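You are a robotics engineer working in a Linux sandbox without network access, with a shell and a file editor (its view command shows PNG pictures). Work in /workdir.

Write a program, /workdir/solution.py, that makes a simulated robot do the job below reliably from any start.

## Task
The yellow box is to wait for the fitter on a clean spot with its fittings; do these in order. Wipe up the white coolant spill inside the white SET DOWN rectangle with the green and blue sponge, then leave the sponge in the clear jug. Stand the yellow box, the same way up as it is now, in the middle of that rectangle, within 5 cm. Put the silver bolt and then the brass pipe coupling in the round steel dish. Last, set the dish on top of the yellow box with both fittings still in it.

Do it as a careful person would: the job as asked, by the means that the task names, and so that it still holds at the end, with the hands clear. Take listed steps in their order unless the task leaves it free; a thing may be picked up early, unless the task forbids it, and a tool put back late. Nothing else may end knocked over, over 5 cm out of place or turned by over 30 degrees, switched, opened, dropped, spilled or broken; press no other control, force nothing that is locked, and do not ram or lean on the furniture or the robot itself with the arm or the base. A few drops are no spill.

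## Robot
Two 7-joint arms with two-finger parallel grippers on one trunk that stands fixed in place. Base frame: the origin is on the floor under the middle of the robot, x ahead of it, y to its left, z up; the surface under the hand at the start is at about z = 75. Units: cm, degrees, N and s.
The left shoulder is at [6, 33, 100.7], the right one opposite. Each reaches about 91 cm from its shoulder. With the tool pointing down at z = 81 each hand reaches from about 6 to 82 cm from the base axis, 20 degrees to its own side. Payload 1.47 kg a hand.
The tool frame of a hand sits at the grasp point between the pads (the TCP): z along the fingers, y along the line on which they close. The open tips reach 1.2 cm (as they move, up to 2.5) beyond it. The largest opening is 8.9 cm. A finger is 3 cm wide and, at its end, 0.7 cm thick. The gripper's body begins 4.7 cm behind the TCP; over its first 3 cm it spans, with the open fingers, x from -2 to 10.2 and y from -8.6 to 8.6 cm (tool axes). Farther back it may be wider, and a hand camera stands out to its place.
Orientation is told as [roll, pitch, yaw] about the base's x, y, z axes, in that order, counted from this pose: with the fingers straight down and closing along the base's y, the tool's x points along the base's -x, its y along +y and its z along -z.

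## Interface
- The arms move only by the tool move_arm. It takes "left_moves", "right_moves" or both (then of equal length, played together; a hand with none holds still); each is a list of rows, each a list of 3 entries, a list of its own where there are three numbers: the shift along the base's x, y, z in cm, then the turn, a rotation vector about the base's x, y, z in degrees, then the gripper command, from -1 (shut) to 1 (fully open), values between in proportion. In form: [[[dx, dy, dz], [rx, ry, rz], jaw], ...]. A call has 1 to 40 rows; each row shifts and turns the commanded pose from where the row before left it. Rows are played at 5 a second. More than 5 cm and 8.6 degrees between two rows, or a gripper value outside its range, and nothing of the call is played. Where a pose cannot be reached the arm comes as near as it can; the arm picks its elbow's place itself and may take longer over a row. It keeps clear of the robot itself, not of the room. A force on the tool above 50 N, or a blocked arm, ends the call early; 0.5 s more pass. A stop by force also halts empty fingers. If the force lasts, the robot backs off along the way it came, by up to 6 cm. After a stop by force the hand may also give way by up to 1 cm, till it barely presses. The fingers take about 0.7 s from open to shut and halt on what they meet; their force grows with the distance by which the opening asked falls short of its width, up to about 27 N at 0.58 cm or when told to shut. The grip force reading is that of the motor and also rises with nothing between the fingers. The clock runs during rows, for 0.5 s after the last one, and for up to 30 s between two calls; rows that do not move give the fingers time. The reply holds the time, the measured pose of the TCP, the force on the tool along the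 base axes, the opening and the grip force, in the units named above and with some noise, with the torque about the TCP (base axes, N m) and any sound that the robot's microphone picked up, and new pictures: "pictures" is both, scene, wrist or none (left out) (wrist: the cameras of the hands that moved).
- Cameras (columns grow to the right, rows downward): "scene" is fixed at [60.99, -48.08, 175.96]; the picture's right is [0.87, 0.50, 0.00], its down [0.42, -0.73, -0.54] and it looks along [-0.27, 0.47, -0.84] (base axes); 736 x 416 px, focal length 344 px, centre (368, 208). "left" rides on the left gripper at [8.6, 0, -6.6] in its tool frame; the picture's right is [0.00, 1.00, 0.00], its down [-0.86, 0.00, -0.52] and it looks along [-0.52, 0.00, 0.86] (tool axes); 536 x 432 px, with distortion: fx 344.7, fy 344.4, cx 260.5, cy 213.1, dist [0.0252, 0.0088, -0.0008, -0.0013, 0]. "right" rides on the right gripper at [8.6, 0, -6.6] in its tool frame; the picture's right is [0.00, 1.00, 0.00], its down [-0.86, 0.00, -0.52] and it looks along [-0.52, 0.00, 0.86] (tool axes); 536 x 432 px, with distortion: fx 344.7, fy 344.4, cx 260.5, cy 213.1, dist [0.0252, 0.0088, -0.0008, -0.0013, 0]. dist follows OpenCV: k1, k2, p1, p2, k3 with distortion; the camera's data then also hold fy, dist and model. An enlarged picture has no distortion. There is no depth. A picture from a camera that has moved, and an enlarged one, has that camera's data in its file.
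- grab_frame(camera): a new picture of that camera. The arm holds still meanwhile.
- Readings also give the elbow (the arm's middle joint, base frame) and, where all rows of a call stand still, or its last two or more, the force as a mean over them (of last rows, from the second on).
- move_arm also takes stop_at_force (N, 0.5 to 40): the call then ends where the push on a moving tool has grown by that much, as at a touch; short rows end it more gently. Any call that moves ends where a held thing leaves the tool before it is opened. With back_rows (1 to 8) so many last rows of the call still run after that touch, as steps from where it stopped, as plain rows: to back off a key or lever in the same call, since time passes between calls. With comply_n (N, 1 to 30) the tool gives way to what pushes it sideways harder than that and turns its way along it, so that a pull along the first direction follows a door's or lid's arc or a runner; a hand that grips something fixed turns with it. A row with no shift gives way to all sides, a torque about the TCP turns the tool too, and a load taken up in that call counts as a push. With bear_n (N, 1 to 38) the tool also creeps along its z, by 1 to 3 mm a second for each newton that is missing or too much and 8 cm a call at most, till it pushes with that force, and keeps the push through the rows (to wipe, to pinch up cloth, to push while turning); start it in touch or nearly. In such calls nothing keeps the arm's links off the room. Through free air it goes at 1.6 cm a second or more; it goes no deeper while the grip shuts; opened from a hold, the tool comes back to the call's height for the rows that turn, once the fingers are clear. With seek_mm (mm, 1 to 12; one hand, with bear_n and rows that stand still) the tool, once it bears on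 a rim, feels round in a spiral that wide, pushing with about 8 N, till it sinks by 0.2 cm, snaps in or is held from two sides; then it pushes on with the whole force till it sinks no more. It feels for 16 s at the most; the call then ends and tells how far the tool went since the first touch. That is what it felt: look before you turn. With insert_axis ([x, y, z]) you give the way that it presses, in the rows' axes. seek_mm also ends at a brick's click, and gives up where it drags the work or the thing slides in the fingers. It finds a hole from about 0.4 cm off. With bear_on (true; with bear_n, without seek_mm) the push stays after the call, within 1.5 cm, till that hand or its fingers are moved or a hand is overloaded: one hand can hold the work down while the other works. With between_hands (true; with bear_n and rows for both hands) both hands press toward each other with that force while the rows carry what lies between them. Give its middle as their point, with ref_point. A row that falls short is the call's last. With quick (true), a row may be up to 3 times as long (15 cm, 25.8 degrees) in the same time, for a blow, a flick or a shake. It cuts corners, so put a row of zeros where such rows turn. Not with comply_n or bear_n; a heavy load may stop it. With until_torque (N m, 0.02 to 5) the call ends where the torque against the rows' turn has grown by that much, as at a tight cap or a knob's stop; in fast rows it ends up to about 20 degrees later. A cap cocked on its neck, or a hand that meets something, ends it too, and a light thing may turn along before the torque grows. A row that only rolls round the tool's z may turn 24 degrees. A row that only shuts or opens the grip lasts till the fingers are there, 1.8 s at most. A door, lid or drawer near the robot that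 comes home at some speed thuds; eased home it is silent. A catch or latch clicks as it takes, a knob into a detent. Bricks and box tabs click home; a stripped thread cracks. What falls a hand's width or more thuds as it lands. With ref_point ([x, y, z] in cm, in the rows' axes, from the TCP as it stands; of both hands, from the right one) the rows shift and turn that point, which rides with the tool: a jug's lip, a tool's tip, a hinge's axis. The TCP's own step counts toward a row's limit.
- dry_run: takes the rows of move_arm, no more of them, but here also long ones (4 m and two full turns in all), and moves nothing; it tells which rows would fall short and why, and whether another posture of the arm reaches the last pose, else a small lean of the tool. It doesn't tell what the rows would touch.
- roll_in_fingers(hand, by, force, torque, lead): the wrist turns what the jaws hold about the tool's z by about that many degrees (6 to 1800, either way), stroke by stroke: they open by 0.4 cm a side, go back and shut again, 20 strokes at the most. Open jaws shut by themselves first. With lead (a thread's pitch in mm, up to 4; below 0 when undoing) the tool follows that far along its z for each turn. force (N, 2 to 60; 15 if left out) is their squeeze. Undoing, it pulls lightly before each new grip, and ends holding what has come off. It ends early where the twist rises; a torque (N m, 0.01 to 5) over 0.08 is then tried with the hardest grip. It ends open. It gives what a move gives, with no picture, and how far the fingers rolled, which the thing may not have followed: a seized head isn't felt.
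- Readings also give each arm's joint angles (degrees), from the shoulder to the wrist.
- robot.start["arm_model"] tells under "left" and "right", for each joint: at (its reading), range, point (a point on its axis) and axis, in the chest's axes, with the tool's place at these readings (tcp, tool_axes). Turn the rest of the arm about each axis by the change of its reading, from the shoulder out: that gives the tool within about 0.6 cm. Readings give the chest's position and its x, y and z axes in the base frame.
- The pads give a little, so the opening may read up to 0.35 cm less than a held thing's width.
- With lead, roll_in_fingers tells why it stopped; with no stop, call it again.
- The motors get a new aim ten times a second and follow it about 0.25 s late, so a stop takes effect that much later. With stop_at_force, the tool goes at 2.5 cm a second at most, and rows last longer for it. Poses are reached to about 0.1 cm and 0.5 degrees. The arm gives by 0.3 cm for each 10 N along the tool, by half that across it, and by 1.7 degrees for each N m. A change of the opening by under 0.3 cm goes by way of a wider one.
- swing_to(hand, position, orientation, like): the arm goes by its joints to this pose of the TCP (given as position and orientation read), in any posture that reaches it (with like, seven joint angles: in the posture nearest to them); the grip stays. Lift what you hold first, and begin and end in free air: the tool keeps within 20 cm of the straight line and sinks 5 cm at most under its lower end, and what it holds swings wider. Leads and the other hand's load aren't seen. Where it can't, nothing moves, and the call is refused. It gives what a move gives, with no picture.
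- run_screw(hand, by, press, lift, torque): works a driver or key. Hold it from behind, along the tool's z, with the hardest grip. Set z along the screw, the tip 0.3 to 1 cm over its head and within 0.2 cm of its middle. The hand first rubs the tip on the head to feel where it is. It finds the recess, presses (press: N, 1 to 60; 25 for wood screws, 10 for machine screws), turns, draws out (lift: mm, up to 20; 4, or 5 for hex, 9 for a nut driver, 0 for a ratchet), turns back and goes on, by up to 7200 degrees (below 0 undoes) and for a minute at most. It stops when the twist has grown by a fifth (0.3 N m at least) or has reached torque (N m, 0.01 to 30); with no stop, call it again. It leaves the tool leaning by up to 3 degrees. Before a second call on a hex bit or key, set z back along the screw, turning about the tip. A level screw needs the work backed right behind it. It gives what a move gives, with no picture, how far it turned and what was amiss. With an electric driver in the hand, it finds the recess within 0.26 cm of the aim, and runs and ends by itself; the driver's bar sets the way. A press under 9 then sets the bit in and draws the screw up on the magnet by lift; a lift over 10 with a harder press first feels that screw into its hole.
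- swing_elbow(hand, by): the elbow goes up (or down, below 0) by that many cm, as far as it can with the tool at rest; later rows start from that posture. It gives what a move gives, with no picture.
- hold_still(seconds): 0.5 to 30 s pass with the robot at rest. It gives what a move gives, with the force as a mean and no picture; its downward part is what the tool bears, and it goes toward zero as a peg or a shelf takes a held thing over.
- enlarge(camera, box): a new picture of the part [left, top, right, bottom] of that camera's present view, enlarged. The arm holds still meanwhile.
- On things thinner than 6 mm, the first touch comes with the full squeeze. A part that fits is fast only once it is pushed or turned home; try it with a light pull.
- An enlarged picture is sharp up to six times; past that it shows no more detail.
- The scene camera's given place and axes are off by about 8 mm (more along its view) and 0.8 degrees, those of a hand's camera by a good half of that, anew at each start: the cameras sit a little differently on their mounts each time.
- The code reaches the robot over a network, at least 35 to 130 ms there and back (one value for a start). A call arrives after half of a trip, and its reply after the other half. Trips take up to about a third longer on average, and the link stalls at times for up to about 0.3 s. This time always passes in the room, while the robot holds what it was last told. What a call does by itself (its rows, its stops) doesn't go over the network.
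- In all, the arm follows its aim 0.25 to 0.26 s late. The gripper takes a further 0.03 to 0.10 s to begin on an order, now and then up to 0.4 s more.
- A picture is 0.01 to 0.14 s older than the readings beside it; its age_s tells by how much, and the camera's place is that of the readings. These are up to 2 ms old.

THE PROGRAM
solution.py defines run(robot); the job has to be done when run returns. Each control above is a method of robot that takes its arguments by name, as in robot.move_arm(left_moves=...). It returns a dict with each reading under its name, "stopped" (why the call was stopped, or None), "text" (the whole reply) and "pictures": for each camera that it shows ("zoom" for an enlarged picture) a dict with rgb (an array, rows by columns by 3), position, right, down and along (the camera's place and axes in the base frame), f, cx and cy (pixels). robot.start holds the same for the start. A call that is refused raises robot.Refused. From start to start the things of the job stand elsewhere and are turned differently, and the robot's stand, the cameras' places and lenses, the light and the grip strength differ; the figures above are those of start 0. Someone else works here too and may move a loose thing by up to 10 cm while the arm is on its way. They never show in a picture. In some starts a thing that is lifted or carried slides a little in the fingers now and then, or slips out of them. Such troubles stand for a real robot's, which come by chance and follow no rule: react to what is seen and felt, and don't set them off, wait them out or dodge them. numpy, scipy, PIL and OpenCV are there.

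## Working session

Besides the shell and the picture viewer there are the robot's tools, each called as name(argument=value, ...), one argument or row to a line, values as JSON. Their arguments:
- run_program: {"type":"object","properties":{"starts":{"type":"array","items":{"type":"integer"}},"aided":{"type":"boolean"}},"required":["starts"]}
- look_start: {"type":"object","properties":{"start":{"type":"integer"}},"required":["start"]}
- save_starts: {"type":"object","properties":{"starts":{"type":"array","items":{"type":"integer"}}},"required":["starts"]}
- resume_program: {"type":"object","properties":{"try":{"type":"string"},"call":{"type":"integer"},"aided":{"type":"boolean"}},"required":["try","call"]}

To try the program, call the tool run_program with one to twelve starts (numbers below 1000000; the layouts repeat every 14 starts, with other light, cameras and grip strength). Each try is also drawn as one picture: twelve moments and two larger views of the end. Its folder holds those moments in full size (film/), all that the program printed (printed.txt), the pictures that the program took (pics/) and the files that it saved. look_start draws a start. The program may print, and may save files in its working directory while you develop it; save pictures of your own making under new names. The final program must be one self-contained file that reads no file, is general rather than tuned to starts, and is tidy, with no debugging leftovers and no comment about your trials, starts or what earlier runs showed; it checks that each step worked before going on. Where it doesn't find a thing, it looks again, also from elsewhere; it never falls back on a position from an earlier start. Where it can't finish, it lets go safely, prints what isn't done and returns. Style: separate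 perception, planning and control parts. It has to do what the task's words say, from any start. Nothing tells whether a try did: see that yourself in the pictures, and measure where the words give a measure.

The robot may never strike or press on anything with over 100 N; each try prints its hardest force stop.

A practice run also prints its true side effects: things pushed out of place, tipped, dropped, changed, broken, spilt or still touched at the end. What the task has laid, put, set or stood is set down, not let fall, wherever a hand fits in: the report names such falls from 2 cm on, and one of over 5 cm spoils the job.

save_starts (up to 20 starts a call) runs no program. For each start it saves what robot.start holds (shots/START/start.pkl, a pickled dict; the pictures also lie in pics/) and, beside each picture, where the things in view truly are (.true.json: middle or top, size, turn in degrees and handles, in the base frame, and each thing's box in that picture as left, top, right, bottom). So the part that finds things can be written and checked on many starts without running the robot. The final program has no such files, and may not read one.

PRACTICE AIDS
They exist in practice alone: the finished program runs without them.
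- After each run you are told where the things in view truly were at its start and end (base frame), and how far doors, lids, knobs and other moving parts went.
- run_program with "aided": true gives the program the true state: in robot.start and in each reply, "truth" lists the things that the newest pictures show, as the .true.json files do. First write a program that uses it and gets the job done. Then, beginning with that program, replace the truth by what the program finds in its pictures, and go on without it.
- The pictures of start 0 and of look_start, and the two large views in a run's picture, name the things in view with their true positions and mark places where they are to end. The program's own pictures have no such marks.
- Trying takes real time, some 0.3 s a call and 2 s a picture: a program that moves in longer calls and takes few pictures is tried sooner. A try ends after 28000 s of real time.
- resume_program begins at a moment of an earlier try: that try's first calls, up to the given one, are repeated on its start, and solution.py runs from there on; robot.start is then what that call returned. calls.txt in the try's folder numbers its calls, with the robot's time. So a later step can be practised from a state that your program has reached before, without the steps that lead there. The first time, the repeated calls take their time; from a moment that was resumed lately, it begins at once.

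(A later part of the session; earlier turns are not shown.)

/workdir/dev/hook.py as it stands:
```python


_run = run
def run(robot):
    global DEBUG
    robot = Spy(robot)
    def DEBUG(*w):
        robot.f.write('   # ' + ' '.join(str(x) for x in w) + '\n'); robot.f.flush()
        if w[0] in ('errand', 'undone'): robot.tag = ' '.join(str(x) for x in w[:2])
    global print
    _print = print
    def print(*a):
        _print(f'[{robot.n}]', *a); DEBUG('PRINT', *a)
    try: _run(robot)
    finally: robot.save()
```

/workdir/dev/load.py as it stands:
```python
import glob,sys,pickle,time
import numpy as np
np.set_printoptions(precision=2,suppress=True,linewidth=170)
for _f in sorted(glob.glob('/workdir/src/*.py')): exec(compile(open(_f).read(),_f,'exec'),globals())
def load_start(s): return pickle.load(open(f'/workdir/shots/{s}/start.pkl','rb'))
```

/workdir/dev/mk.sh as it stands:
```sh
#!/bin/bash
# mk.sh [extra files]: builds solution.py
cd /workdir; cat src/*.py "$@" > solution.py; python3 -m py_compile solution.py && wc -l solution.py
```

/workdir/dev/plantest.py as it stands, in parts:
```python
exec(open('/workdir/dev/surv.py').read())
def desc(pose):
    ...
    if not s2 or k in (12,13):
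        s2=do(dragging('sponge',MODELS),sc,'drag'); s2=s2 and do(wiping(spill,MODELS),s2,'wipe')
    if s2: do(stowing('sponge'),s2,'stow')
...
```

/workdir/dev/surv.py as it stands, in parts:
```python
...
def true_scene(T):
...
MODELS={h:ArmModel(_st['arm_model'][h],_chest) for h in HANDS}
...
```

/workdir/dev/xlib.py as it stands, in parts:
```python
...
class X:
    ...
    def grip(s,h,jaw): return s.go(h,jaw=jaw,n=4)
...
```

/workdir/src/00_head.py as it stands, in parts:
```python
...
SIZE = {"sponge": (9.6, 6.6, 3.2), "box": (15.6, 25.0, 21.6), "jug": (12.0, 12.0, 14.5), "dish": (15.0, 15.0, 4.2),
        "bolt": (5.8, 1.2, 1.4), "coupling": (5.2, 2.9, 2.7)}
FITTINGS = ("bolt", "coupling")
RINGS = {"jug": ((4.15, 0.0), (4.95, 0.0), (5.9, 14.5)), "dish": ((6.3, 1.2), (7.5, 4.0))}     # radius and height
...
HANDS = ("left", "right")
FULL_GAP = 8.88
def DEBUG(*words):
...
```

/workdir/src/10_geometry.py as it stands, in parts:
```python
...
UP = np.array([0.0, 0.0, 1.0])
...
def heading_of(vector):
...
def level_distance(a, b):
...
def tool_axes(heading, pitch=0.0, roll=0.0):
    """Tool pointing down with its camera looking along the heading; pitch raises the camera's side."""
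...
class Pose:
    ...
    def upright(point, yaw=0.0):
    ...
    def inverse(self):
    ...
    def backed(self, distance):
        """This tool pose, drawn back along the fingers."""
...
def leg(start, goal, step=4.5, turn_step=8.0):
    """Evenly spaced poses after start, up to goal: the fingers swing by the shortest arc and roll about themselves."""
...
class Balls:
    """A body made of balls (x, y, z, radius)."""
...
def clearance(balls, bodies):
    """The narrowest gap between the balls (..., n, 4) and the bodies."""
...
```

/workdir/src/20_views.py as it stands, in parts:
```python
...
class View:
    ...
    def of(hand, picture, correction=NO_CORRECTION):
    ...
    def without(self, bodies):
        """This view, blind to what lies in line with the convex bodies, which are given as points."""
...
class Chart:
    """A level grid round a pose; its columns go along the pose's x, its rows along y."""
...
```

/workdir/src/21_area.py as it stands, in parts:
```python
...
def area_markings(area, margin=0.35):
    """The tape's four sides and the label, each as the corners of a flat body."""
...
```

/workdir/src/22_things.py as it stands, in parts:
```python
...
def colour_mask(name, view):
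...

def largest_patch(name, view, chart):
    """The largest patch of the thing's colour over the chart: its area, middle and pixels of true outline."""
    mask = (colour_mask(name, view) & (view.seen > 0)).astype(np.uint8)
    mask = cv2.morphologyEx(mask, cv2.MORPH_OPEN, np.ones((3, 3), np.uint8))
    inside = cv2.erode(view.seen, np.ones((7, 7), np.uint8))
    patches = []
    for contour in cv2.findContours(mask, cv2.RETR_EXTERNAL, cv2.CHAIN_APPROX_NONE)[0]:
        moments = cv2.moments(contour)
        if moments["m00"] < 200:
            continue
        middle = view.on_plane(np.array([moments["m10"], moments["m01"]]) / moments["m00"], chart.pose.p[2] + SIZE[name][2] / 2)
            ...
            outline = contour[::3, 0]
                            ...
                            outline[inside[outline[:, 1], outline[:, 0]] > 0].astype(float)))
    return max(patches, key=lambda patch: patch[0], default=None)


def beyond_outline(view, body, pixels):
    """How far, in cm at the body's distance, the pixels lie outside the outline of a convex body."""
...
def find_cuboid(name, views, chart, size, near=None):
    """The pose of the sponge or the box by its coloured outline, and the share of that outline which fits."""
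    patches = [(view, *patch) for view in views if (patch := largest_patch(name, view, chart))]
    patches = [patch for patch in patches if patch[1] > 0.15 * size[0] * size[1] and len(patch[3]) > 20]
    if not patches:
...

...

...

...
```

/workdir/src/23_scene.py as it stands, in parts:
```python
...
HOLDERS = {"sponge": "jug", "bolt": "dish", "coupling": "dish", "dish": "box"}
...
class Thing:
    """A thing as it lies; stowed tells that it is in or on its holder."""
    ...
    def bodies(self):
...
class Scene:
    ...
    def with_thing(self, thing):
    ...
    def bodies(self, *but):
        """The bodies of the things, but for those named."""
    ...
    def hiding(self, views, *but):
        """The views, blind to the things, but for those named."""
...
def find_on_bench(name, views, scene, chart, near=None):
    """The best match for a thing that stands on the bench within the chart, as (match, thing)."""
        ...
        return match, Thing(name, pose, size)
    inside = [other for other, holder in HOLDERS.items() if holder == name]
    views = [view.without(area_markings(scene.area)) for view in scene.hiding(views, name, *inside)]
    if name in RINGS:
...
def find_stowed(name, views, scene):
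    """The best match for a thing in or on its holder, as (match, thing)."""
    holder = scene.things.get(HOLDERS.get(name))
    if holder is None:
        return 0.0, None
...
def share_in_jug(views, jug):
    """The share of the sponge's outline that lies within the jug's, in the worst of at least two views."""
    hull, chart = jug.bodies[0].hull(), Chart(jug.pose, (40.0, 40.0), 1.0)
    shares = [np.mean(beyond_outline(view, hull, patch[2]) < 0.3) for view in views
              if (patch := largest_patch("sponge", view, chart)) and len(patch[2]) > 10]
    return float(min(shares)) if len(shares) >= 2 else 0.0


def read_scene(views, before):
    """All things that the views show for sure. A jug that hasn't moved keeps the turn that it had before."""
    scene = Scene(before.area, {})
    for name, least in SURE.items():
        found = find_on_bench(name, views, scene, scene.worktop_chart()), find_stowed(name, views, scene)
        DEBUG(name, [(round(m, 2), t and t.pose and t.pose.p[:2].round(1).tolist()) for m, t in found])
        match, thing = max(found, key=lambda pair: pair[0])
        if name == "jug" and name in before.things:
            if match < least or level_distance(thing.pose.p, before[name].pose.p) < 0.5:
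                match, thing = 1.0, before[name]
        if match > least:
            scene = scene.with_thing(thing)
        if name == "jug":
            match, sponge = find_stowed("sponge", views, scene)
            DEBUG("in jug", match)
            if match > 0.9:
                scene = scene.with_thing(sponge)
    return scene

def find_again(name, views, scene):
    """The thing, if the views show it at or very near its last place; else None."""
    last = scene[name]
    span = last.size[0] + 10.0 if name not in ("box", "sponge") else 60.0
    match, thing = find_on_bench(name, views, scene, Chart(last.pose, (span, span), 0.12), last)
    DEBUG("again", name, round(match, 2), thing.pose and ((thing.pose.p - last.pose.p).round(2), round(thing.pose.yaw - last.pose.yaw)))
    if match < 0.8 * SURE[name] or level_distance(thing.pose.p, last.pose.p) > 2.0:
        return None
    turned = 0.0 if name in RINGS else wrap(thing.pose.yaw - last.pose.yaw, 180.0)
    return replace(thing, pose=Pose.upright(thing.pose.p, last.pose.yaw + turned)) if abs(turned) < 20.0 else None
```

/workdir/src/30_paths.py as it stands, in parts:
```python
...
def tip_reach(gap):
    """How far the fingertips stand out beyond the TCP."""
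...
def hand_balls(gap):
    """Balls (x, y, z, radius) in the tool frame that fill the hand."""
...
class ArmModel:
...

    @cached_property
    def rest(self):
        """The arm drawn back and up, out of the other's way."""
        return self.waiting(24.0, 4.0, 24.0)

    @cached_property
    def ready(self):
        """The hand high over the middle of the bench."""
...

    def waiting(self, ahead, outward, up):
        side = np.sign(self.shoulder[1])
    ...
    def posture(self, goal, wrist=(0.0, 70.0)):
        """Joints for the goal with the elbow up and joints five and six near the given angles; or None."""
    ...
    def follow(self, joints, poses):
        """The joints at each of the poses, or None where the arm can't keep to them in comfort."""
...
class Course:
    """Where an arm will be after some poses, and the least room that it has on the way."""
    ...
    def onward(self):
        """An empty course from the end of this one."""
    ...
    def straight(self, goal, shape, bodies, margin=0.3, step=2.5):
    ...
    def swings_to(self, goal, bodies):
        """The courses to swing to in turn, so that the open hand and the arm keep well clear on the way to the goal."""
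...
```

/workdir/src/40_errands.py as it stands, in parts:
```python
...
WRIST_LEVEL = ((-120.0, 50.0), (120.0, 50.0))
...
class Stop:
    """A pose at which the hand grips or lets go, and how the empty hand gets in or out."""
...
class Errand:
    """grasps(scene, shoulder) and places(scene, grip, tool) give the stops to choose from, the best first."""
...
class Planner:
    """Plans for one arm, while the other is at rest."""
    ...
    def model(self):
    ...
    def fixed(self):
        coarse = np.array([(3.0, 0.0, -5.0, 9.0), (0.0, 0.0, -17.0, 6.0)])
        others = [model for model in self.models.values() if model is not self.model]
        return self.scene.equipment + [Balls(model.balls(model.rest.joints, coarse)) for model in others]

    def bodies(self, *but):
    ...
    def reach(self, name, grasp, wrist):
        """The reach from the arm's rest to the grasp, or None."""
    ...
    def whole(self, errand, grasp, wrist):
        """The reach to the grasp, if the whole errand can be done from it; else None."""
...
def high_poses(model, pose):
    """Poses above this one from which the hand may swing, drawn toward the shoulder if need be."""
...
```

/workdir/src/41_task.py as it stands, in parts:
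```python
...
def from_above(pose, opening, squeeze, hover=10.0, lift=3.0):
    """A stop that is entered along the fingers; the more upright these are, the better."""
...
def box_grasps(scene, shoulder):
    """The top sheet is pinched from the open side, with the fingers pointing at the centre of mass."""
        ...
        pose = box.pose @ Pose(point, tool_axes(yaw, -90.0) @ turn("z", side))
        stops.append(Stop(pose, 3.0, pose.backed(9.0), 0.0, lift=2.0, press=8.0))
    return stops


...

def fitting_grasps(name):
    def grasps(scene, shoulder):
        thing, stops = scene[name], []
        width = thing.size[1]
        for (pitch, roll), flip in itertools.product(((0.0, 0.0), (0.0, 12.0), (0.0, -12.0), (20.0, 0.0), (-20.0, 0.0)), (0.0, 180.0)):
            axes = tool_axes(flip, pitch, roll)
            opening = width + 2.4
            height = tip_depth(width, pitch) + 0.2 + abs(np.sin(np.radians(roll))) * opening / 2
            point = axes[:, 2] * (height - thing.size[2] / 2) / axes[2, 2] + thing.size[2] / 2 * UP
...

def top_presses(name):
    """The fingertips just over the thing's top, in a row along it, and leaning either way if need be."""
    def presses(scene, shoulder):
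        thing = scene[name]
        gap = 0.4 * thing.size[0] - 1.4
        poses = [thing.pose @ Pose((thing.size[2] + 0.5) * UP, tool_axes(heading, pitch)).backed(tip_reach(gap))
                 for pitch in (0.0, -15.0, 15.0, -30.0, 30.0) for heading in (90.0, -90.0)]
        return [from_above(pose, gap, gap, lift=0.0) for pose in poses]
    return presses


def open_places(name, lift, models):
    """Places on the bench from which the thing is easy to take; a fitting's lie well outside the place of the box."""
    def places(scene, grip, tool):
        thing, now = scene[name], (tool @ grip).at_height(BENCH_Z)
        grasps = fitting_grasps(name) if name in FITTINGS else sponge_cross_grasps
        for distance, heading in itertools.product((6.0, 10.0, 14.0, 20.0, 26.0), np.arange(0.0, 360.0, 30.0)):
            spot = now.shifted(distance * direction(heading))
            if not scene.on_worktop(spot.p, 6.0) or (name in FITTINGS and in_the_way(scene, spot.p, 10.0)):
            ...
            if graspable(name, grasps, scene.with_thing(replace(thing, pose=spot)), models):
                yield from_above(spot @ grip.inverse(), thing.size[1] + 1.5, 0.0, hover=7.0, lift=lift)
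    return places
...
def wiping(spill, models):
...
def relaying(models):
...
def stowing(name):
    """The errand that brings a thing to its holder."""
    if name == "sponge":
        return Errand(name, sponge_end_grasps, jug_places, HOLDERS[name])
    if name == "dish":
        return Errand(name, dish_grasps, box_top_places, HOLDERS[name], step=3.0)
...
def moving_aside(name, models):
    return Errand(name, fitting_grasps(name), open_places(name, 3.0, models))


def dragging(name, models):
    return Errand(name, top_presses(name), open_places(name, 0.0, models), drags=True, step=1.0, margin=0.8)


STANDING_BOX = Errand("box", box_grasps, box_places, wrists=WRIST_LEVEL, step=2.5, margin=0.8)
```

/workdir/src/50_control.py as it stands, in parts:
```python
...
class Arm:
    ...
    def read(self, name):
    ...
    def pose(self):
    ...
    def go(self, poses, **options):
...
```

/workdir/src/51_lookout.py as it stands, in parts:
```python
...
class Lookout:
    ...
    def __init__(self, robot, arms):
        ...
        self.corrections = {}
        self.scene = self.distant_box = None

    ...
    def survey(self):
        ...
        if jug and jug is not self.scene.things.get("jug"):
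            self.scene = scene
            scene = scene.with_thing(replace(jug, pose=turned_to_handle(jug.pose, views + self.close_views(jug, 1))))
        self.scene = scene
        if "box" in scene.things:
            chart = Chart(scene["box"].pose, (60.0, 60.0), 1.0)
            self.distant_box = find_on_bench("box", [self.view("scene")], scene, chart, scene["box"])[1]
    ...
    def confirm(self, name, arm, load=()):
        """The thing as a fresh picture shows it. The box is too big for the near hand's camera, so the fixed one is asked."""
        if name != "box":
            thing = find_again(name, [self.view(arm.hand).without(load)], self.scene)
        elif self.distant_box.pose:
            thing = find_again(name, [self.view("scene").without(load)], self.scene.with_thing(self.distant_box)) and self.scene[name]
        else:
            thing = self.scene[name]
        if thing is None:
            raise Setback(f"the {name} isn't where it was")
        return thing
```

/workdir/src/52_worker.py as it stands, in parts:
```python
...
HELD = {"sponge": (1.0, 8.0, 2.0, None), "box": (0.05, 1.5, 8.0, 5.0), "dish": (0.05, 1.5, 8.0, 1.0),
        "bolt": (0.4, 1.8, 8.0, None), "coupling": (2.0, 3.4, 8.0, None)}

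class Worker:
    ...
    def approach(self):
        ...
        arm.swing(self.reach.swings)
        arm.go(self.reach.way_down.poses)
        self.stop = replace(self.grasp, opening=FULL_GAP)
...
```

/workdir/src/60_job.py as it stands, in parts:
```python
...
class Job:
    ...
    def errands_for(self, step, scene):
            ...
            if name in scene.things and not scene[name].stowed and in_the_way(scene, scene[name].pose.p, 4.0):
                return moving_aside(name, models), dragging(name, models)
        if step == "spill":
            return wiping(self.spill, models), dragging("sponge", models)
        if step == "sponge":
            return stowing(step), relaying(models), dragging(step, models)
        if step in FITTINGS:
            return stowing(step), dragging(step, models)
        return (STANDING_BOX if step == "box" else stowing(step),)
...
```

View /workdir/runs/010_start10/film.png

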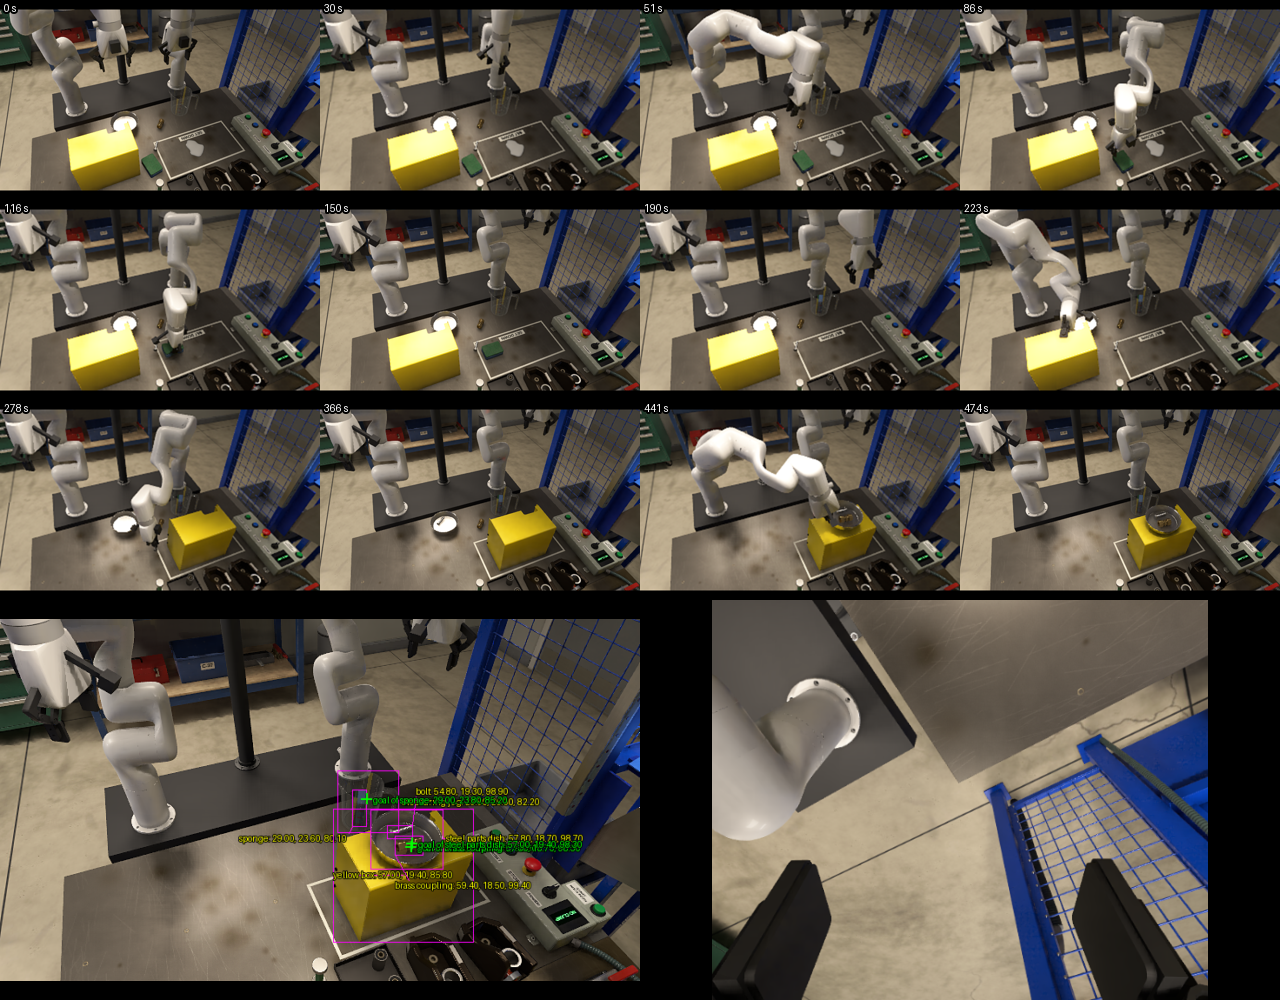

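```bash
cd /workdir && python3 - <<'E'
import re
def sub(f,a,b,n=1):
    s=open(f).read(); assert s.count(a)>=1,(f,a); assert n==0 or s.count(a)==n,(f,a,s.count(a)); open(f,'w').write(s.replace(a,b))
# 1. patches
sub('src/22_things.py','''def largest_patch(name, view, chart):
    """The largest patch of the thing's colour over the chart: its area, middle and pixels of true outline."""''',
'''def colour_patches(name, view, chart):
    """The patches of the thing's colour over the chart, the largest first: area, middle and pixels of true outline."""''')
sub('src/22_things.py','''    return max(patches, key=lambda patch: patch[0], default=None)
''','''    return sorted(patches, key=lambda patch: -patch[0])


def colour_has_spread(name, before, after, body):
    """Whether the thing's colour shows near its body where an earlier view from the same place had none."""
    near = after.without([body.hull(12.0)]).seen < after.seen
    was = cv2.dilate((colour_mask(name, before) | (before.seen == 0)).astype(np.uint8), np.ones((5, 5), np.uint8))
    fresh = (colour_mask(name, after) & near & (was == 0)).astype(np.uint8)
    DEBUG("spread", fresh.sum(), cv2.morphologyEx(fresh, cv2.MORPH_OPEN, np.ones((3, 3), np.uint8)).sum())
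    return cv2.morphologyEx(fresh, cv2.MORPH_OPEN, np.ones((3, 3), np.uint8)).sum() > 80
''')
sub('src/22_things.py','''    patches = [(view, *patch) for view in views if (patch := largest_patch(name, view, chart))]''',
'''    patches = [(view, *patch) for view in views for patch in colour_patches(name, view, chart)[:1]]''')
sub('src/23_scene.py','''    """The share of the sponge's outline that lies within the jug's, in the worst of at least two views."""
    hull, chart = jug.bodies[0].hull(), Chart(jug.pose, (40.0, 40.0), 1.0)
    shares = [np.mean(beyond_outline(view, hull, patch[2]) < 0.3) for view in views
              if (patch := largest_patch("sponge", view, chart)) and len(patch[2]) > 10]
    return float(min(shares)) if len(shares) >= 2 else 0.0
''','''    """The share of the sponge's outline that lies within the jug's, in the worst of at least two views."""
    hull, chart, shares = jug.bodies[0].hull(), Chart(jug.pose, (40.0, 40.0), 1.0), []
    for view in views:
        outlines = [outline for _, _, outline in colour_patches("sponge", view, chart) if len(outline) > 10]
        if outlines:
            shares.append(max(np.mean(beyond_outline(view, hull, outline) < 0.3) for outline in outlines))
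    shares = [share for share in shares if share > 0.1]
    return float(min(shares)) if len(shares) >= 2 else 0.0
''')
sub('src/23_scene.py','''    if name == "sponge":
        return share_in_jug(views, holder), Thing(name, holder.pose, (2.0, 2.0, SIZE[name][0]), True)
    if name == "dish":''','''    if name == "dish":''')
sub('src/23_scene.py','''    holder = scene.things.get(HOLDERS.get(name))
    if holder is None:''','''    holder = scene.things.get(HOLDERS.get(name))
    if holder is None or name == "sponge":''')
sub('src/23_scene.py','''def read_scene(views, before):
    """All things that the views show for sure. A jug that hasn't moved keeps the turn that it had before."""
    scene = Scene(before.area, {})
''','''def sponge_is_in(jug, views, sponge, match):
    """Whether the sponge is in the jug, given its best match as a thing on the bench."""
    DEBUG("in jug", share_in_jug(views, jug))
    if sponge and level_distance(sponge.pose.p, jug.pose.p) < RINGS["jug"][0][0]:
        return True
    return match < 0.8 and share_in_jug(views, jug) > 0.9


def read_scene(views, before):
    """All things that the views show for sure. A jug that hasn't moved keeps the turn that it had before."""
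    scene, matches = Scene(before.area, {}), {}
''')
sub('src/23_scene.py','''        match, thing = max(found, key=lambda pair: pair[0])
        if name == "jug" and name in before.things:
            if match < least or level_distance(thing.pose.p, before[name].pose.p) < 0.5:
                match, thing = 1.0, before[name]
        if match > least:
            scene = scene.with_thing(thing)
        if name == "jug":
            match, sponge = find_stowed("sponge", views, scene)
            DEBUG("in jug", match)
            if match > 0.9:
                scene = scene.with_thing(sponge)
''','''        matches[name], thing = max(found, key=lambda pair: pair[0])
        if name == "jug" and name in before.things:
            if matches[name] < least or level_distance(thing.pose.p, before[name].pose.p) < 0.5:
                matches[name], thing = 1.0, before[name]
        if matches[name] > least:
            scene = scene.with_thing(thing)
            if name == "jug" and sponge_is_in(thing, views, scene.things.get("sponge"), matches["sponge"]):
                scene = scene.with_thing(Thing("sponge", thing.pose, (2.0, 2.0, SIZE["sponge"][0]), True))
''')
sub('src/23_scene.py','''    """The thing, if the views show it at or very near its last place; else None."""
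    last = scene[name]
    span = last.size[0] + 10.0 if name not in ("box", "sponge") else 60.0
''','''    """The thing midway between its last place and where the views show it, if these agree; else None."""
    last = scene[name]
    span = 60.0 if name == "sponge" else last.size[0] + 10.0
''')
sub('src/23_scene.py','''level_distance(thing.pose.p, last.pose.p) > 2.0:''','''level_distance(thing.pose.p, last.pose.p) > 1.2:''')
sub('src/23_scene.py','''    return replace(thing, pose=Pose.upright(thing.pose.p, last.pose.yaw + turned)) if abs(turned) < 20.0 else None''',
'''    midway = Pose.upright((thing.pose.p + last.pose.p) / 2, last.pose.yaw + turned / 2)
    return replace(last, pose=midway) if abs(turned) < 25.0 else None''')
sub('src/23_scene.py','''    inside = [other for other, holder in HOLDERS.items() if holder == name]
    views = [view.without(area_markings(scene.area)) for view in scene.hiding(views, name, *inside)]''',
'''    mates = [other for other, holder in HOLDERS.items() if holder == name] + [near and near.stowed and HOLDERS[name]]
    views = [view.without(area_markings(scene.area)) for view in scene.hiding(views, name, *mates)]''')
# 2. lookout
sub('src/51_lookout.py','self.scene = self.distant_box = None','self.scene = self.overview = None')
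sub('src/51_lookout.py','''        self.scene = scene
        if "box" in scene.things:
            chart = Chart(scene["box"].pose, (60.0, 60.0), 1.0)
            self.distant_box = find_on_bench("box", [self.view("scene")], scene, chart, scene["box"])[1]
''','''        self.scene, self.overview = scene, self.view("scene")
''')
sub('src/51_lookout.py','''        if name != "box":
            thing = find_again(name, [self.view(arm.hand).without(load)], self.scene)
        elif self.distant_box.pose:
            thing = find_again(name, [self.view("scene").without(load)], self.scene.with_thing(self.distant_box)) and self.scene[name]
        else:
            thing = self.scene[name]
''','''        thing = self.scene[name]
        if name != "box":
            thing = find_again(name, [self.view(arm.hand).without(load)], self.scene)
        elif colour_has_spread(name, self.overview, self.view("scene").without(load), thing.bodies[0]):
            thing = None
''')
# 3. box grasps
sub('src/41_task.py','''        stops.append(Stop(pose, 3.0, pose.backed(9.0), 0.0, lift=2.0, press=8.0))
    return stops
''','''        if pose.R[:, 0] @ box.pose.R[:, 0] < 0.01:      # the camera must not lead
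            stops.append(Stop(pose, 3.0, pose.backed(9.0), 0.0, lift=2.0, press=8.0))
    return stops
''')
# 4. other arm
sub('src/40_errands.py','''        coarse = np.array([(3.0, 0.0, -5.0, 9.0), (0.0, 0.0, -17.0, 6.0)])
        others = [model for model in self.models.values() if model is not self.model]
        return self.scene.equipment + [Balls(model.balls(model.rest.joints, coarse)) for model in others]
''','''        return self.scene.equipment + [model.resting_body for model in self.models.values() if model is not self.model]
''')
sub('src/30_paths.py','''    def waiting(self, ahead, outward, up):''','''    @cached_property
    def resting_body(self):
        """The arm at rest, as big as the robot takes it to be when it keeps the other one clear."""
        balls = self.balls(self.rest.joints, np.array([(3.0, 0.0, -5.0, 9.0), (0.0, 0.0, -17.0, 6.0)]))
        return Balls(np.vstack([balls + (0.0, 0.0, 0.0, 2.0), (*self.shoulder, 11.0)]))

    def waiting(self, ahead, outward, up):''')
# 6. lengthwise grasps
sub('src/41_task.py','''def fitting_grasps(name):
    def grasps(scene, shoulder):
        thing, stops = scene[name], []
        width = thing.size[1]
        for (pitch, roll), flip in itertools.product(((0.0, 0.0), (0.0, 12.0), (0.0, -12.0), (20.0, 0.0), (-20.0, 0.0)), (0.0, 180.0)):
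            axes = tool_axes(flip, pitch, roll)
            opening = width + 2.4
''','''def fitting_grasps(name, headings=(0.0, 180.0)):
    """From above, across the fitting or, at a heading of 90 degrees, from end to end."""
    leans = ((0.0, 0.0), (0.0, 12.0), (0.0, -12.0), (20.0, 0.0), (-20.0, 0.0), (35.0, 0.0), (-35.0, 0.0))

    def grasps(scene, shoulder):
        thing, stops = scene[name], []
        for (pitch, roll), heading in itertools.product(leans, headings):
            width = thing.size[1 if heading % 180 == 0 else 0]
            axes, opening = tool_axes(heading, pitch, roll), width + 2.4
            if opening * abs(np.sin(np.radians(roll))) > 0.7 * thing.size[2]:
                continue
''')
sub('src/41_task.py','''def top_presses(name):
    """The fingertips just over the thing's top, in a row along it, and leaning either way if need be."""
    def presses(scene, shoulder):
        thing = scene[name]
        gap = 0.4 * thing.size[0] - 1.4
        poses = [thing.pose @ Pose((thing.size[2] + 0.5) * UP, tool_axes(heading, pitch)).backed(tip_reach(gap))
                 for pitch in (0.0, -15.0, 15.0, -30.0, 30.0) for heading in (90.0, -90.0)]
        return [from_above(pose, gap, gap, lift=0.0) for pose in poses]
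    return presses
''','''def sponge_presses(scene, shoulder):
    """The fingertips just over the sponge's top, in a row along it, and leaning either way if need be."""
    sponge = scene["sponge"]
    gap = 0.4 * sponge.size[0] - 1.4
    poses = [sponge.pose @ Pose((sponge.size[2] + 0.5) * UP, tool_axes(heading, pitch)).backed(tip_reach(gap))
             for pitch in (0.0, -15.0, 15.0, -30.0, 30.0) for heading in (90.0, -90.0)]
    return [from_above(pose, gap, gap, lift=0.0) for pose in poses]
''')
sub('src/41_task.py','''        grasps = fitting_grasps(name) if name in FITTINGS else sponge_cross_grasps
''','''        grasps = fitting_grasps(name) if name in FITTINGS else sponge_cross_grasps
        opening = min(np.abs(grip.R[1]) @ thing.size + 1.5, FULL_GAP)
''')
sub('src/41_task.py','yield from_above(spot @ grip.inverse(), thing.size[1] + 1.5, 0.0, hover=7.0, lift=lift)','yield from_above(spot @ grip.inverse(), opening, 0.0, hover=7.0, lift=lift)')
sub('src/41_task.py','''    return Errand(name, fitting_grasps(name), open_places(name, 3.0, models))


def dragging(name, models):
    return Errand(name, top_presses(name), open_places(name, 0.0, models), drags=True, step=1.0, margin=0.8)
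''','''    return Errand(name, fitting_grasps(name, (0.0, 180.0, 90.0, -90.0)), open_places(name, 3.0, models))


def dragging(models):
    return Errand("sponge", sponge_presses, open_places("sponge", 0.0, models), drags=True, step=1.0, margin=0.8)
''')
sub('src/60_job.py','return moving_aside(name, models), dragging(name, models)','return (moving_aside(name, models),)')
sub('src/60_job.py','wiping(self.spill, models), dragging("sponge", models)','wiping(self.spill, models), dragging(models)')
sub('src/60_job.py','relaying(models), dragging(step, models)','relaying(models), dragging(models)')
sub('src/60_job.py','return stowing(step), dragging(step, models)','return stowing(step), moving_aside(step, models)')
sub('src/52_worker.py','"bolt": (0.4, 1.8, 8.0, None), "coupling": (2.0, 3.4, 8.0, None)','"bolt": (0.4, 6.2, 8.0, None), "coupling": (2.0, 5.6, 8.0, None)')
sub('src/52_worker.py','arm.go(self.reach.way_down.poses)','arm.go(self.reach.way_down.poses, stop_at_force=8.0)')
sub('dev/plantest.py',"dragging('sponge',MODELS)","dragging(MODELS)")
E
(python3 dev/plantest.py 0 1 2 3 4 5 6 > /tmp/p1.txt &  python3 dev/plantest.py 7 8 9 10 11 12 13 > /tmp/p2.txt; wait); cat /tmp/p1.txt /tmp/p2.txt | grep -E "^[0-9]|box:|NONE|room 0" | cut -c1-190
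```

```text
0 [61. 12.] {'sponge': (48.0, 9.0, 56), 'box': (57.0, -31.0, 0), 'jug': (44.0, 38.0, 76), 'dish': (32.0, -25.0, 119), 'bolt': (36.0, 12.0, -127), 'coupling': (51.0, -6.0, -65)}
   box: right [ 54. -30.  96.] tilt90 hd70 sw1 q[  32   -4  -11  156 -136   70 -110] -> [58. 13. 96.] tilt90 hd78 rows20 top100 room 1.8/1.2 t0.3
1 [66. 12.] {'sponge': (69.0, -11.0, 119), 'box': (62.0, -37.0, 0), 'jug': (37.0, 13.0, -91), 'dish': (38.0, -37.0, 120), 'bolt': (43.0, -18.0, -61), 'coupling': (52.0, -17.0, -149)}
   box: right [ 60. -36.  96.] tilt90 hd80 sw1 q[  11    0  -10  150 -167   61  -96] -> [63. 12. 96.] tilt90 hd88 rows22 top100 room 2.2/1.3 t0.3
2 [66. 22.] {'sponge': (52.0, 27.0, 69), 'box': (62.0, -26.0, 0), 'jug': (37.0, 15.0, 88), 'dish': (40.0, -29.0, 54), 'bolt': (39.0, -8.0, 178), 'coupling': (48.0, -8.0, 98)}
   box: right [ 60. -26.  96.] tilt90 hd-90 sw2 q[  22    1  -10  149 -166   61   83] -> [64. 22. 96.] tilt90 hd-98 rows20 top98 room 2.3/2.3 t0.2
3 [66. 12.] {'sponge': (50.0, 4.0, 42), 'box': (62.0, -33.0, 0), 'jug': (43.0, 23.0, 132), 'dish': (38.0, -28.0, -116), 'bolt': (46.0, -13.0, 125), 'coupling': (36.0, 5.0, 143)}
   box: right [ 60. -32.  96.] tilt90 hd80 sw1 q[  18    1  -10  150 -160   62 -100] -> [64. 13. 96.] tilt90 hd80 rows18 top98 room 2.2/1.5 t0.1
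4 [66. 17.] {'sponge': (57.0, -8.0, 82), 'box': (62.0, -32.0, 0), 'jug': (42.0, 35.0, -111), 'dish': (42.0, -44.0, 105), 'bolt': (35.0, -3.0, -116), 'coupling': (34.0, 7.0, 5)}
   box: right [ 60. -31.  96.] tilt90 hd80 sw1 q[  20    1  -10  149 -157   62 -101] -> [63. 18. 96.] tilt90 hd80 rows20 top98 room 2.2/2.2 t0.1
5 [61. 22.] {'sponge': (56.0, -9.0, 1), 'box': (57.0, -27.0, 0), 'jug': (32.0, 20.0, -103), 'dish': (32.0, -24.0, 90), 'bolt': (28.0, -8.0, 27), 'coupling': (47.0, -6.0, 84)}
   wipe: NONE t0.0
   box: right [ 54. -26.  96.] tilt90 hd80 sw1 q[  32   -5  -12  157 -147   67 -106] -> [60. 23. 96.] tilt90 hd80 rows20 top98 room 2.2/1.5 t0.3
6 [61. 12.] {'sponge': (52.0, -6.0, 149), 'box': (57.0, -36.0, 0), 'jug': (44.0, 36.0, 159), 'dish': (33.0, -38.0, -78), 'bolt': (43.0, -12.0, -98), 'coupling': (54.0, -15.0, 16)}
   box: right [ 54. -34.  96.] tilt90 hd70 sw1 q[  24   -6  -12  158 -145   67 -107] -> [58. 13. 96.] tilt90 hd78 rows22 top100 room 1.8/1.2 t0.5
7 [56. 12.] {'sponge': (59.0, -2.0, 117), 'box': (52.0, -35.0, 0), 'jug': (29.0, 15.0, -15), 'dish': (32.0, -35.0, -147), 'bolt': (48.0, -10.0, 41), 'coupling': (30.0, -20.0, -3)}
   box: NONE t0.3
8 [66. 17.] {'sponge': (58.0, 27.0, 34), 'box': (62.0, -29.0, 0), 'jug': (40.0, 37.0, 135), 'dish': (44.0, -33.0, 88), 'bolt': (58.0, -10.0, 57), 'coupling': (37.0, -12.0, 117)}
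   box: right [ 60. -28.  96.] tilt90 hd80 sw1 q[  24    2   -9  148 -152   63 -103] -> [63. 18. 96.] tilt90 hd80 rows21 top100 room 2.2/2.2 t0.1
9 [66. 17.] {'sponge': (63.0, -1.0, 29), 'box': (62.0, -32.0, 0), 'jug': (40.0, 31.0, 155), 'dish': (37.0, -40.0, -1), 'bolt': (49.0, -24.0, 12), 'coupling': (52.0, -1.0, 113)}
   box: right [ 60. -31.  96.] tilt90 hd80 sw1 q[  19    1  -10  150 -159   62 -100] -> [64. 18. 96.] tilt90 hd72 rows20 top98 room 2.2/1.5 t0.2
10 [56. 22.] {'sponge': (58.0, -4.0, 11), 'box': (52.0, -23.0, 0), 'jug': (29.0, 24.0, 57), 'dish': (29.0, -10.0, -141), 'bolt': (48.0, 2.0, 147), 'coupling': (36.0, 9.0, -39)}
   wipe: NONE t0.0
   box: left [ 50. -22.  96.] tilt90 hd80 sw1 q[  71   35   -6  101 -114   65   52] -> [55. 22. 96.] tilt90 hd88 rows21 top100 room 2.2/1.4 t1.1
11 [61. 17.] {'sponge': (61.0, 2.0, 122), 'box': (63.0, -20.0, 0), 'jug': (31.0, 25.0, 28), 'dish': (38.0, -38.0, -144), 'bolt': (40.0, -9.0, 60), 'coupling': (44.0, 8.0, -34)}
   box: right [ 60. -20.  96.] tilt90 hd-90 sw1 q[  28    5   -8  145 -157   61   79] -> [59. 17. 96.] tilt90 hd-90 rows16 top98 room 2.3/1.7 t0.1
12 [66. 17.] {'sponge': (54.0, -13.0, 5), 'box': (62.0, -32.0, 0), 'jug': (36.0, 34.0, -4), 'dish': (36.0, -39.0, 7), 'bolt': (46.0, -24.0, -32), 'coupling': (40.0, -10.0, 111)}
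   wipe: left [ 54. -13.  78.] tilt35 hd-175 sw1 q[ 59  42 -11  97 -47  30  95] -> [69.  8. 78.] tilt35 hd180 rows1 top81 room 0.8/0.8 t1.9
   box: right [ 60. -31.  96.] tilt90 hd80 sw1 q[  19    1  -10  150 -158   62 -100] -> [64. 18. 96.] tilt90 hd80 rows20 top98 room 2.2/2.2 t0.1
13 [61. 17.] {'sponge': (57.0, -11.0, 37), 'box': (57.0, -31.0, 0), 'jug': (34.0, 39.0, -157), 'dish': (33.0, -41.0, -174), 'bolt': (31.0, -13.0, 61), 'coupling': (28.0, 17.0, 85)}
   box: right [ 54. -30.  96.] tilt90 hd80 sw1 q[  27   -7  -13  159 -154   65 -104] -> [59. 18. 96.] tilt90 hd80 rows20 top98 room 2.2/2.2 t0.1
```

```bash
cd /workdir && cat > /tmp/a.py <<'E'
exec(open('/workdir/dev/surv.py').read())
sc=true_scene(LAY[7]); sc=replace(sc,things={n:t for n,t in sc.things.items() if n!='sponge'})
for hand in HANDS:
  P=Planner(MODELS,hand,sc)
  for g in box_grasps(sc,None):
    for w in WRIST_LEVEL:
        o=''
        for pose in high_poses(P.model,g.outside):
            j=P.model.posture(pose,w)
            if j is None: o+=' noIK'; continue
            e=Course(P.model,pose,j); wd=e.straight(g.outside,hand_balls(8.88),P.bodies(),1.0,4.5)
            wi=wd and wd.onward().straight(g.pose,hand_balls(3),P.bodies('box'))
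            sw=wi and P.model.rest.swings_to(e,P.bodies())
            o+=f" [{j.round()} {bool(wd)},{bool(wi)},{bool(sw)}]"
        print(hand,round(heading_of(g.pose.R[:,2])),round(heading_of(g.pose.R[:,0])),w,o,bool(P.whole(STANDING_BOX,g,w)))
E
python3 /tmp/a.py | grep -v "noIK noIK noIK" | cut -c1-250
```

```text
left 0 90 (-120.0, 50.0)  [[  81.   53.   -0.   50.  -92.   81. -167.] False,False,False] [[  84.   31.   -1.   85.  -92.   84. -154.] False,False,False] noIK False
left 0 -90 (-120.0, 50.0)  [[ 81.  53.  -0.  50. -92.  81.  13.] False,False,False] [[ 84.  31.  -1.  85. -92.  84.  26.] False,False,False] [[ 83.  40.  -2.  61. -90.  81.  11.] True,True,False] False
left -10 -100 (-120.0, 50.0)  [[ 79.  36.  -1.  77. -98.  70.  24.] False,False,False] [[ 83.  19.  -2. 101. -99.  74.  32.] False,False,False] [[ 81.  25.  -2.  83. -96.  70.  18.] True,True,False] False
left 10 100 (-120.0, 50.0)  noIK [[  86.   47.   -1.   60.  -88.   94. -163.] False,False,False] noIK False
left -20 -110 (-120.0, 50.0)  [[  75.   25.   -2.   93. -108.   58.   33.] False,False,False] [[  80.    9.   -2.  114. -109.   63.   38.] False,False,False] [[  77.   13.   -2.   97. -104.   57.   25.] True,True,False] False
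right 0 90 (120.0, 50.0)  [[ -9. -68.  10. 168. 154.  12. 125.] False,False,False] noIK [[  5. -75.  10. 161. 124. -10. 156.] False,False,False] False
right 0 -90 (120.0, 50.0)  [[ -9. -68.  10. 168. 154.  12. -55.] False,False,False] noIK [[  5. -75.  10. 161. 124. -10. -24.] False,False,False] False
right -10 -100 (-120.0, 50.0)  [[   9.  -72.  -11.  172. -132.   20. -148.] False,False,False] noIK [[ 15. -88. -13. 172. -90.  24. 165.] False,False,False] False
right 10 100 (120.0, 50.0)  [[-30. -72.  10. 175. 115.  41. 160.] False,False,False] noIK noIK False
right -20 -110 (-120.0, 50.0)  [[  36.  -68.   -7.  174. -108.   57. -161.] False,False,False] noIK noIK False
right 20 110 (120.0, 50.0)  [[-50. -57.   3. 170. 102.  71. 156.] False,False,False] noIK noIK False
```

```bash
cd /workdir && python3 - <<'E'
def sub(f,a,b,n=1):
    s=open(f).read(); assert s.count(a)>=1,(f,a); assert n==0 or s.count(a)==n,(f,a,s.count(a)); open(f,'w').write(s.replace(a,b))
sub('src/30_paths.py','np.vstack([balls + (0.0, 0.0, 0.0, 2.0), (*self.shoulder, 11.0)])','np.vstack([balls, (*self.shoulder, 11.0)])')
sub('src/30_paths.py','"""The arm at rest, as big as the robot takes it to be when it keeps the other one clear."""','"""The arm at rest, with the room round its shoulder that the other arm is kept out of."""')
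E
python3 dev/plantest.py 7 10 | cut -c1-190; dev/mk.sh dev/spy.py dev/hook.py
```

```text
7 [56. 12.] {'sponge': (59.0, -2.0, 117), 'box': (52.0, -35.0, 0), 'jug': (29.0, 15.0, -15), 'dish': (32.0, -35.0, -147), 'bolt': (48.0, -10.0, 41), 'coupling': (30.0, -20.0, -3)}
   wipe: right [59. -2. 78.] tilt20 hd117 sw1 q[ 39  43  -4  87 -21  55 112] -> [59.  3. 78.] tilt20 hd-150 rows4 top81 room 2.2/2.2 t1.4
   stow: left [55.  1. 78.] tilt63 hd-150 sw1 q[ 61  42 -11 106 -76  57 142] -> [28. 14. 87.] tilt15 hd-160 rows18 top105 room 2.9/2.1 t0.1
   box: NONE t0.2
   bolt: right [ 48. -10.  78.] tilt0 hd41 sw1 q[ 29  20   0 126   0  34 168] -> [ 30. -32.  79.] tilt0 hd41 rows8 top86 room 4.3/2.4 t0.0
   coupling: right [ 30. -20.  78.] tilt0 hd-3 sw1 q[  28  -12    0  168    0   24 -149] -> [ 34. -35.  79.] tilt0 hd-108 rows15 top86 room 2.5/1.5 t0.2
   dish: right [ 28. -41.  79.] tilt20 hd146 sw1 q[-35 -24   5 175  41  35 -31] -> [ 53.   5. 101.] tilt20 hd146 rows27 top105 room 1.8/1.8 t0.3
10 [56. 22.] {'sponge': (58.0, -4.0, 11), 'box': (52.0, -23.0, 0), 'jug': (29.0, 24.0, 57), 'dish': (29.0, -10.0, -141), 'bolt': (48.0, 2.0, 147), 'coupling': (36.0, 9.0, -39)}
   wipe: NONE t0.0
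   drag: right [58. -4. 81.] tilt15 hd-79 sw1 q[ 36  38  -2  89 -14  60 -59] -> [58.  2. 81.] tilt15 hd-79 rows6 top81 room 3.3/1.6 t0.0
   wipe: left [58.  2. 78.] tilt0 hd11 sw1 q[  31   39    0   93    0   48 -138] -> [54.  8. 78.] tilt0 hd90 rows6 top81 room 3.6/2.1 t0.1
   stow: left [54. 13. 78.] tilt63 hd90 sw1 q[  -7   36   10  117   74   61 -148] -> [29. 24. 87.] tilt15 hd60 rows19 top105 room 3.1/2.1 t0.1
   box: left [ 50. -22.  96.] tilt90 hd80 sw1 q[  71   35   -6  101 -114   65   52] -> [55. 22. 96.] tilt90 hd88 rows21 top100 room 2.2/1.4 t0.7
   bolt: left [48.  1. 78.] tilt12 hd147 sw1 q[ 44  27  -3 114 -16  42  20] -> [ 27. -13.  79.] tilt12 hd147 rows7 top86 room 2.4/1.6 t0.1
   coupling: left [36.  9. 78.] tilt0 hd141 sw1 q[ 39   6   0 147   0  27   0] -> [31. -8. 79.] tilt0 hd141 rows5 top86 room 4.7/1.7 t0.0
   dish: right [23. -5. 79.] tilt20 hd-125 sw1 q[ 72  -2  -6 154 -34  38  40] -> [ 51.  21. 101.] tilt20 hd-85 rows22 top105 room 1.7/1.7 t0.1
1841 solution.py
```

```bash
cd /workdir && python3 /tmp/a.py | grep -v "noIK noIK noIK" | grep left | cut -c1-250; cat >> /tmp/a.py <<'E'
P=Planner(MODELS,'left',sc); g=[g for g in box_grasps(sc,None) if round(heading_of(g.pose.R[:,2]))==-20][0]
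for pose in high_poses(P.model,g.outside):
    j=P.model.posture(pose,WRIST_LEVEL[0]); tr=P.model.follow(j,leg(pose,g.outside))
    ob=MODELS['right'].resting_body.balls
    for q in [j]+tr:
        b=P.model.balls(q,hand_balls(8.88)); d=np.linalg.norm(b[:,None,:3]-ob[None,:,:3],axis=2)-b[:,None,3]-ob[None,:,3]
        i,k=np.unravel_index(d.argmin(),d.shape); print(pose.p,round(d.min(),1),i,k,[round(float(clearance(b,[x])),1) for x in P.bodies()])
E
python3 /tmp/a.py | tail -17
```

```text
left 0 90 (-120.0, 50.0)  [[  81.   53.   -0.   50.  -92.   81. -167.] False,False,False] [[  84.   31.   -1.   85.  -92.   84. -154.] False,False,False] noIK False
left 0 -90 (-120.0, 50.0)  [[ 81.  53.  -0.  50. -92.  81.  13.] False,False,False] [[ 84.  31.  -1.  85. -92.  84.  26.] False,False,False] [[ 83.  40.  -2.  61. -90.  81.  11.] False,False,False] False
left -10 -100 (-120.0, 50.0)  [[ 79.  36.  -1.  77. -98.  70.  24.] False,False,False] [[ 83.  19.  -2. 101. -99.  74.  32.] False,False,False] [[ 81.  25.  -2.  83. -96.  70.  18.] False,False,False] False
left 10 100 (-120.0, 50.0)  noIK [[  86.   47.   -1.   60.  -88.   94. -163.] False,False,False] noIK False
left -20 -110 (-120.0, 50.0)  [[  75.   25.   -2.   93. -108.   58.   33.] False,False,False] [[  80.    9.   -2.  114. -109.   63.   38.] False,False,False] [[  77.   13.   -2.   97. -104.   57.   25.] True,True,False] False
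[ 40.84 -30.54 112.  ] 2.2 34 10 [33.4, 45.8, 21.7, 31.7, 43.6, 2.2, 10.1, 23.7, 32.2, 22.9, 24.1, 33.3, 26.4]
[ 40.84 -30.54 112.  ] 1.2 40 12 [31.2, 45.7, 22.2, 31.7, 43.6, 1.2, 6.6, 23.2, 31.7, 22.5, 20.3, 30.3, 22.7]
[ 40.84 -30.54 112.  ] -0.0 40 12 [29.2, 45.5, 22.8, 31.7, 43.6, -0.0, 3.3, 22.7, 30.0, 21.9, 16.4, 27.4, 19.0]
[ 40.84 -30.54 112.  ] -0.4 40 12 [27.6, 45.3, 23.5, 31.7, 43.6, -0.4, 1.8, 22.0, 28.5, 21.2, 12.5, 24.8, 15.4]
[ 40.84 -30.54 112.  ] 0.1 40 12 [26.6, 45.1, 24.3, 31.7, 43.6, 0.1, 1.8, 21.2, 27.3, 20.4, 8.6, 22.6, 11.9]
[ 36.52 -22.65 112.  ] 6.6 40 12 [36.8, 46.9, 18.3, 39.6, 47.9, 6.6, 12.1, 25.6, 31.2, 25.7, 25.1, 32.1, 25.6]
[ 36.52 -22.65 112.  ] 3.7 40 12 [33.9, 46.6, 19.9, 37.5, 46.8, 3.7, 8.3, 24.1, 29.7, 24.6, 20.9, 29.1, 21.7]
[ 36.52 -22.65 112.  ] 1.5 40 12 [31.1, 46.2, 21.4, 35.6, 45.8, 1.5, 4.8, 22.9, 28.5, 23.3, 16.6, 26.4, 18.0]
[ 36.52 -22.65 112.  ] 0.2 40 12 [28.6, 45.7, 23.0, 33.6, 44.7, 0.2, 2.9, 22.1, 27.7, 22.0, 12.5, 24.2, 14.6]
[ 36.52 -22.65 112.  ] 0.1 40 12 [26.5, 45.2, 24.4, 31.6, 43.6, 0.1, 1.8, 21.2, 27.4, 20.4, 8.6, 22.6, 11.9]
[ 38.92 -27.03 120.  ] -0.6 43 10 [40.2, 46.6, 19.3, 35.2, 45.5, -0.6, 18.3, 25.7, 34.3, 24.9, 32.2, 39.5, 33.7]
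[ 38.92 -27.03 120.  ] 1.1 34 10 [37.3, 46.4, 19.9, 34.7, 45.2, 1.1, 14.5, 25.2, 33.8, 24.5, 28.3, 36.1, 29.9]
[ 38.92 -27.03 120.  ] 3.2 34 10 [34.5, 46.3, 20.7, 34.1, 44.9, 3.2, 10.7, 24.7, 32.8, 23.9, 24.3, 32.9, 26.1]
[ 38.92 -27.03 120.  ] 1.8 40 12 [32.0, 46.1, 21.5, 33.5, 44.6, 1.8, 7.1, 24.0, 31.1, 23.2, 20.4, 29.9, 22.3]
[ 38.92 -27.03 120.  ] 0.4 40 12 [29.8, 45.8, 22.4, 32.9, 44.3, 0.4, 3.7, 23.2, 29.5, 22.4, 16.4, 27.1, 18.6]
[ 38.92 -27.03 120.  ] -0.2 40 12 [27.9, 45.5, 23.4, 32.3, 44.0, -0.2, 2.2, 22.3, 28.3, 21.5, 12.5, 24.6, 15.1]
[ 38.92 -27.03 120.  ] 0.2 40 12 [26.5, 45.2, 24.4, 31.8, 43.6, 0.2, 1.8, 21.3, 27.3, 20.5, 8.5, 22.5, 11.8]
```

```bash
cd /workdir && sed -i 's/(\*self.shoulder, 11.0)/(*self.shoulder, 9.5)/' src/30_paths.py && python3 dev/plantest.py 7 10 | grep box: | cut -c1-190; dev/mk.sh dev/spy.py dev/hook.py
```

```text
   box: left [ 49. -34.  96.] tilt90 hd70 sw1 q[  71   48   -5   78 -117   55   47] -> [53. 15. 96.] tilt90 hd78 rows22 top100 room 1.6/1.4 t0.7
   box: left [ 50. -22.  96.] tilt90 hd80 sw1 q[  71   35   -6  101 -114   65   52] -> [55. 22. 96.] tilt90 hd88 rows21 top100 room 2.2/1.4 t1.1
1841 solution.py
```

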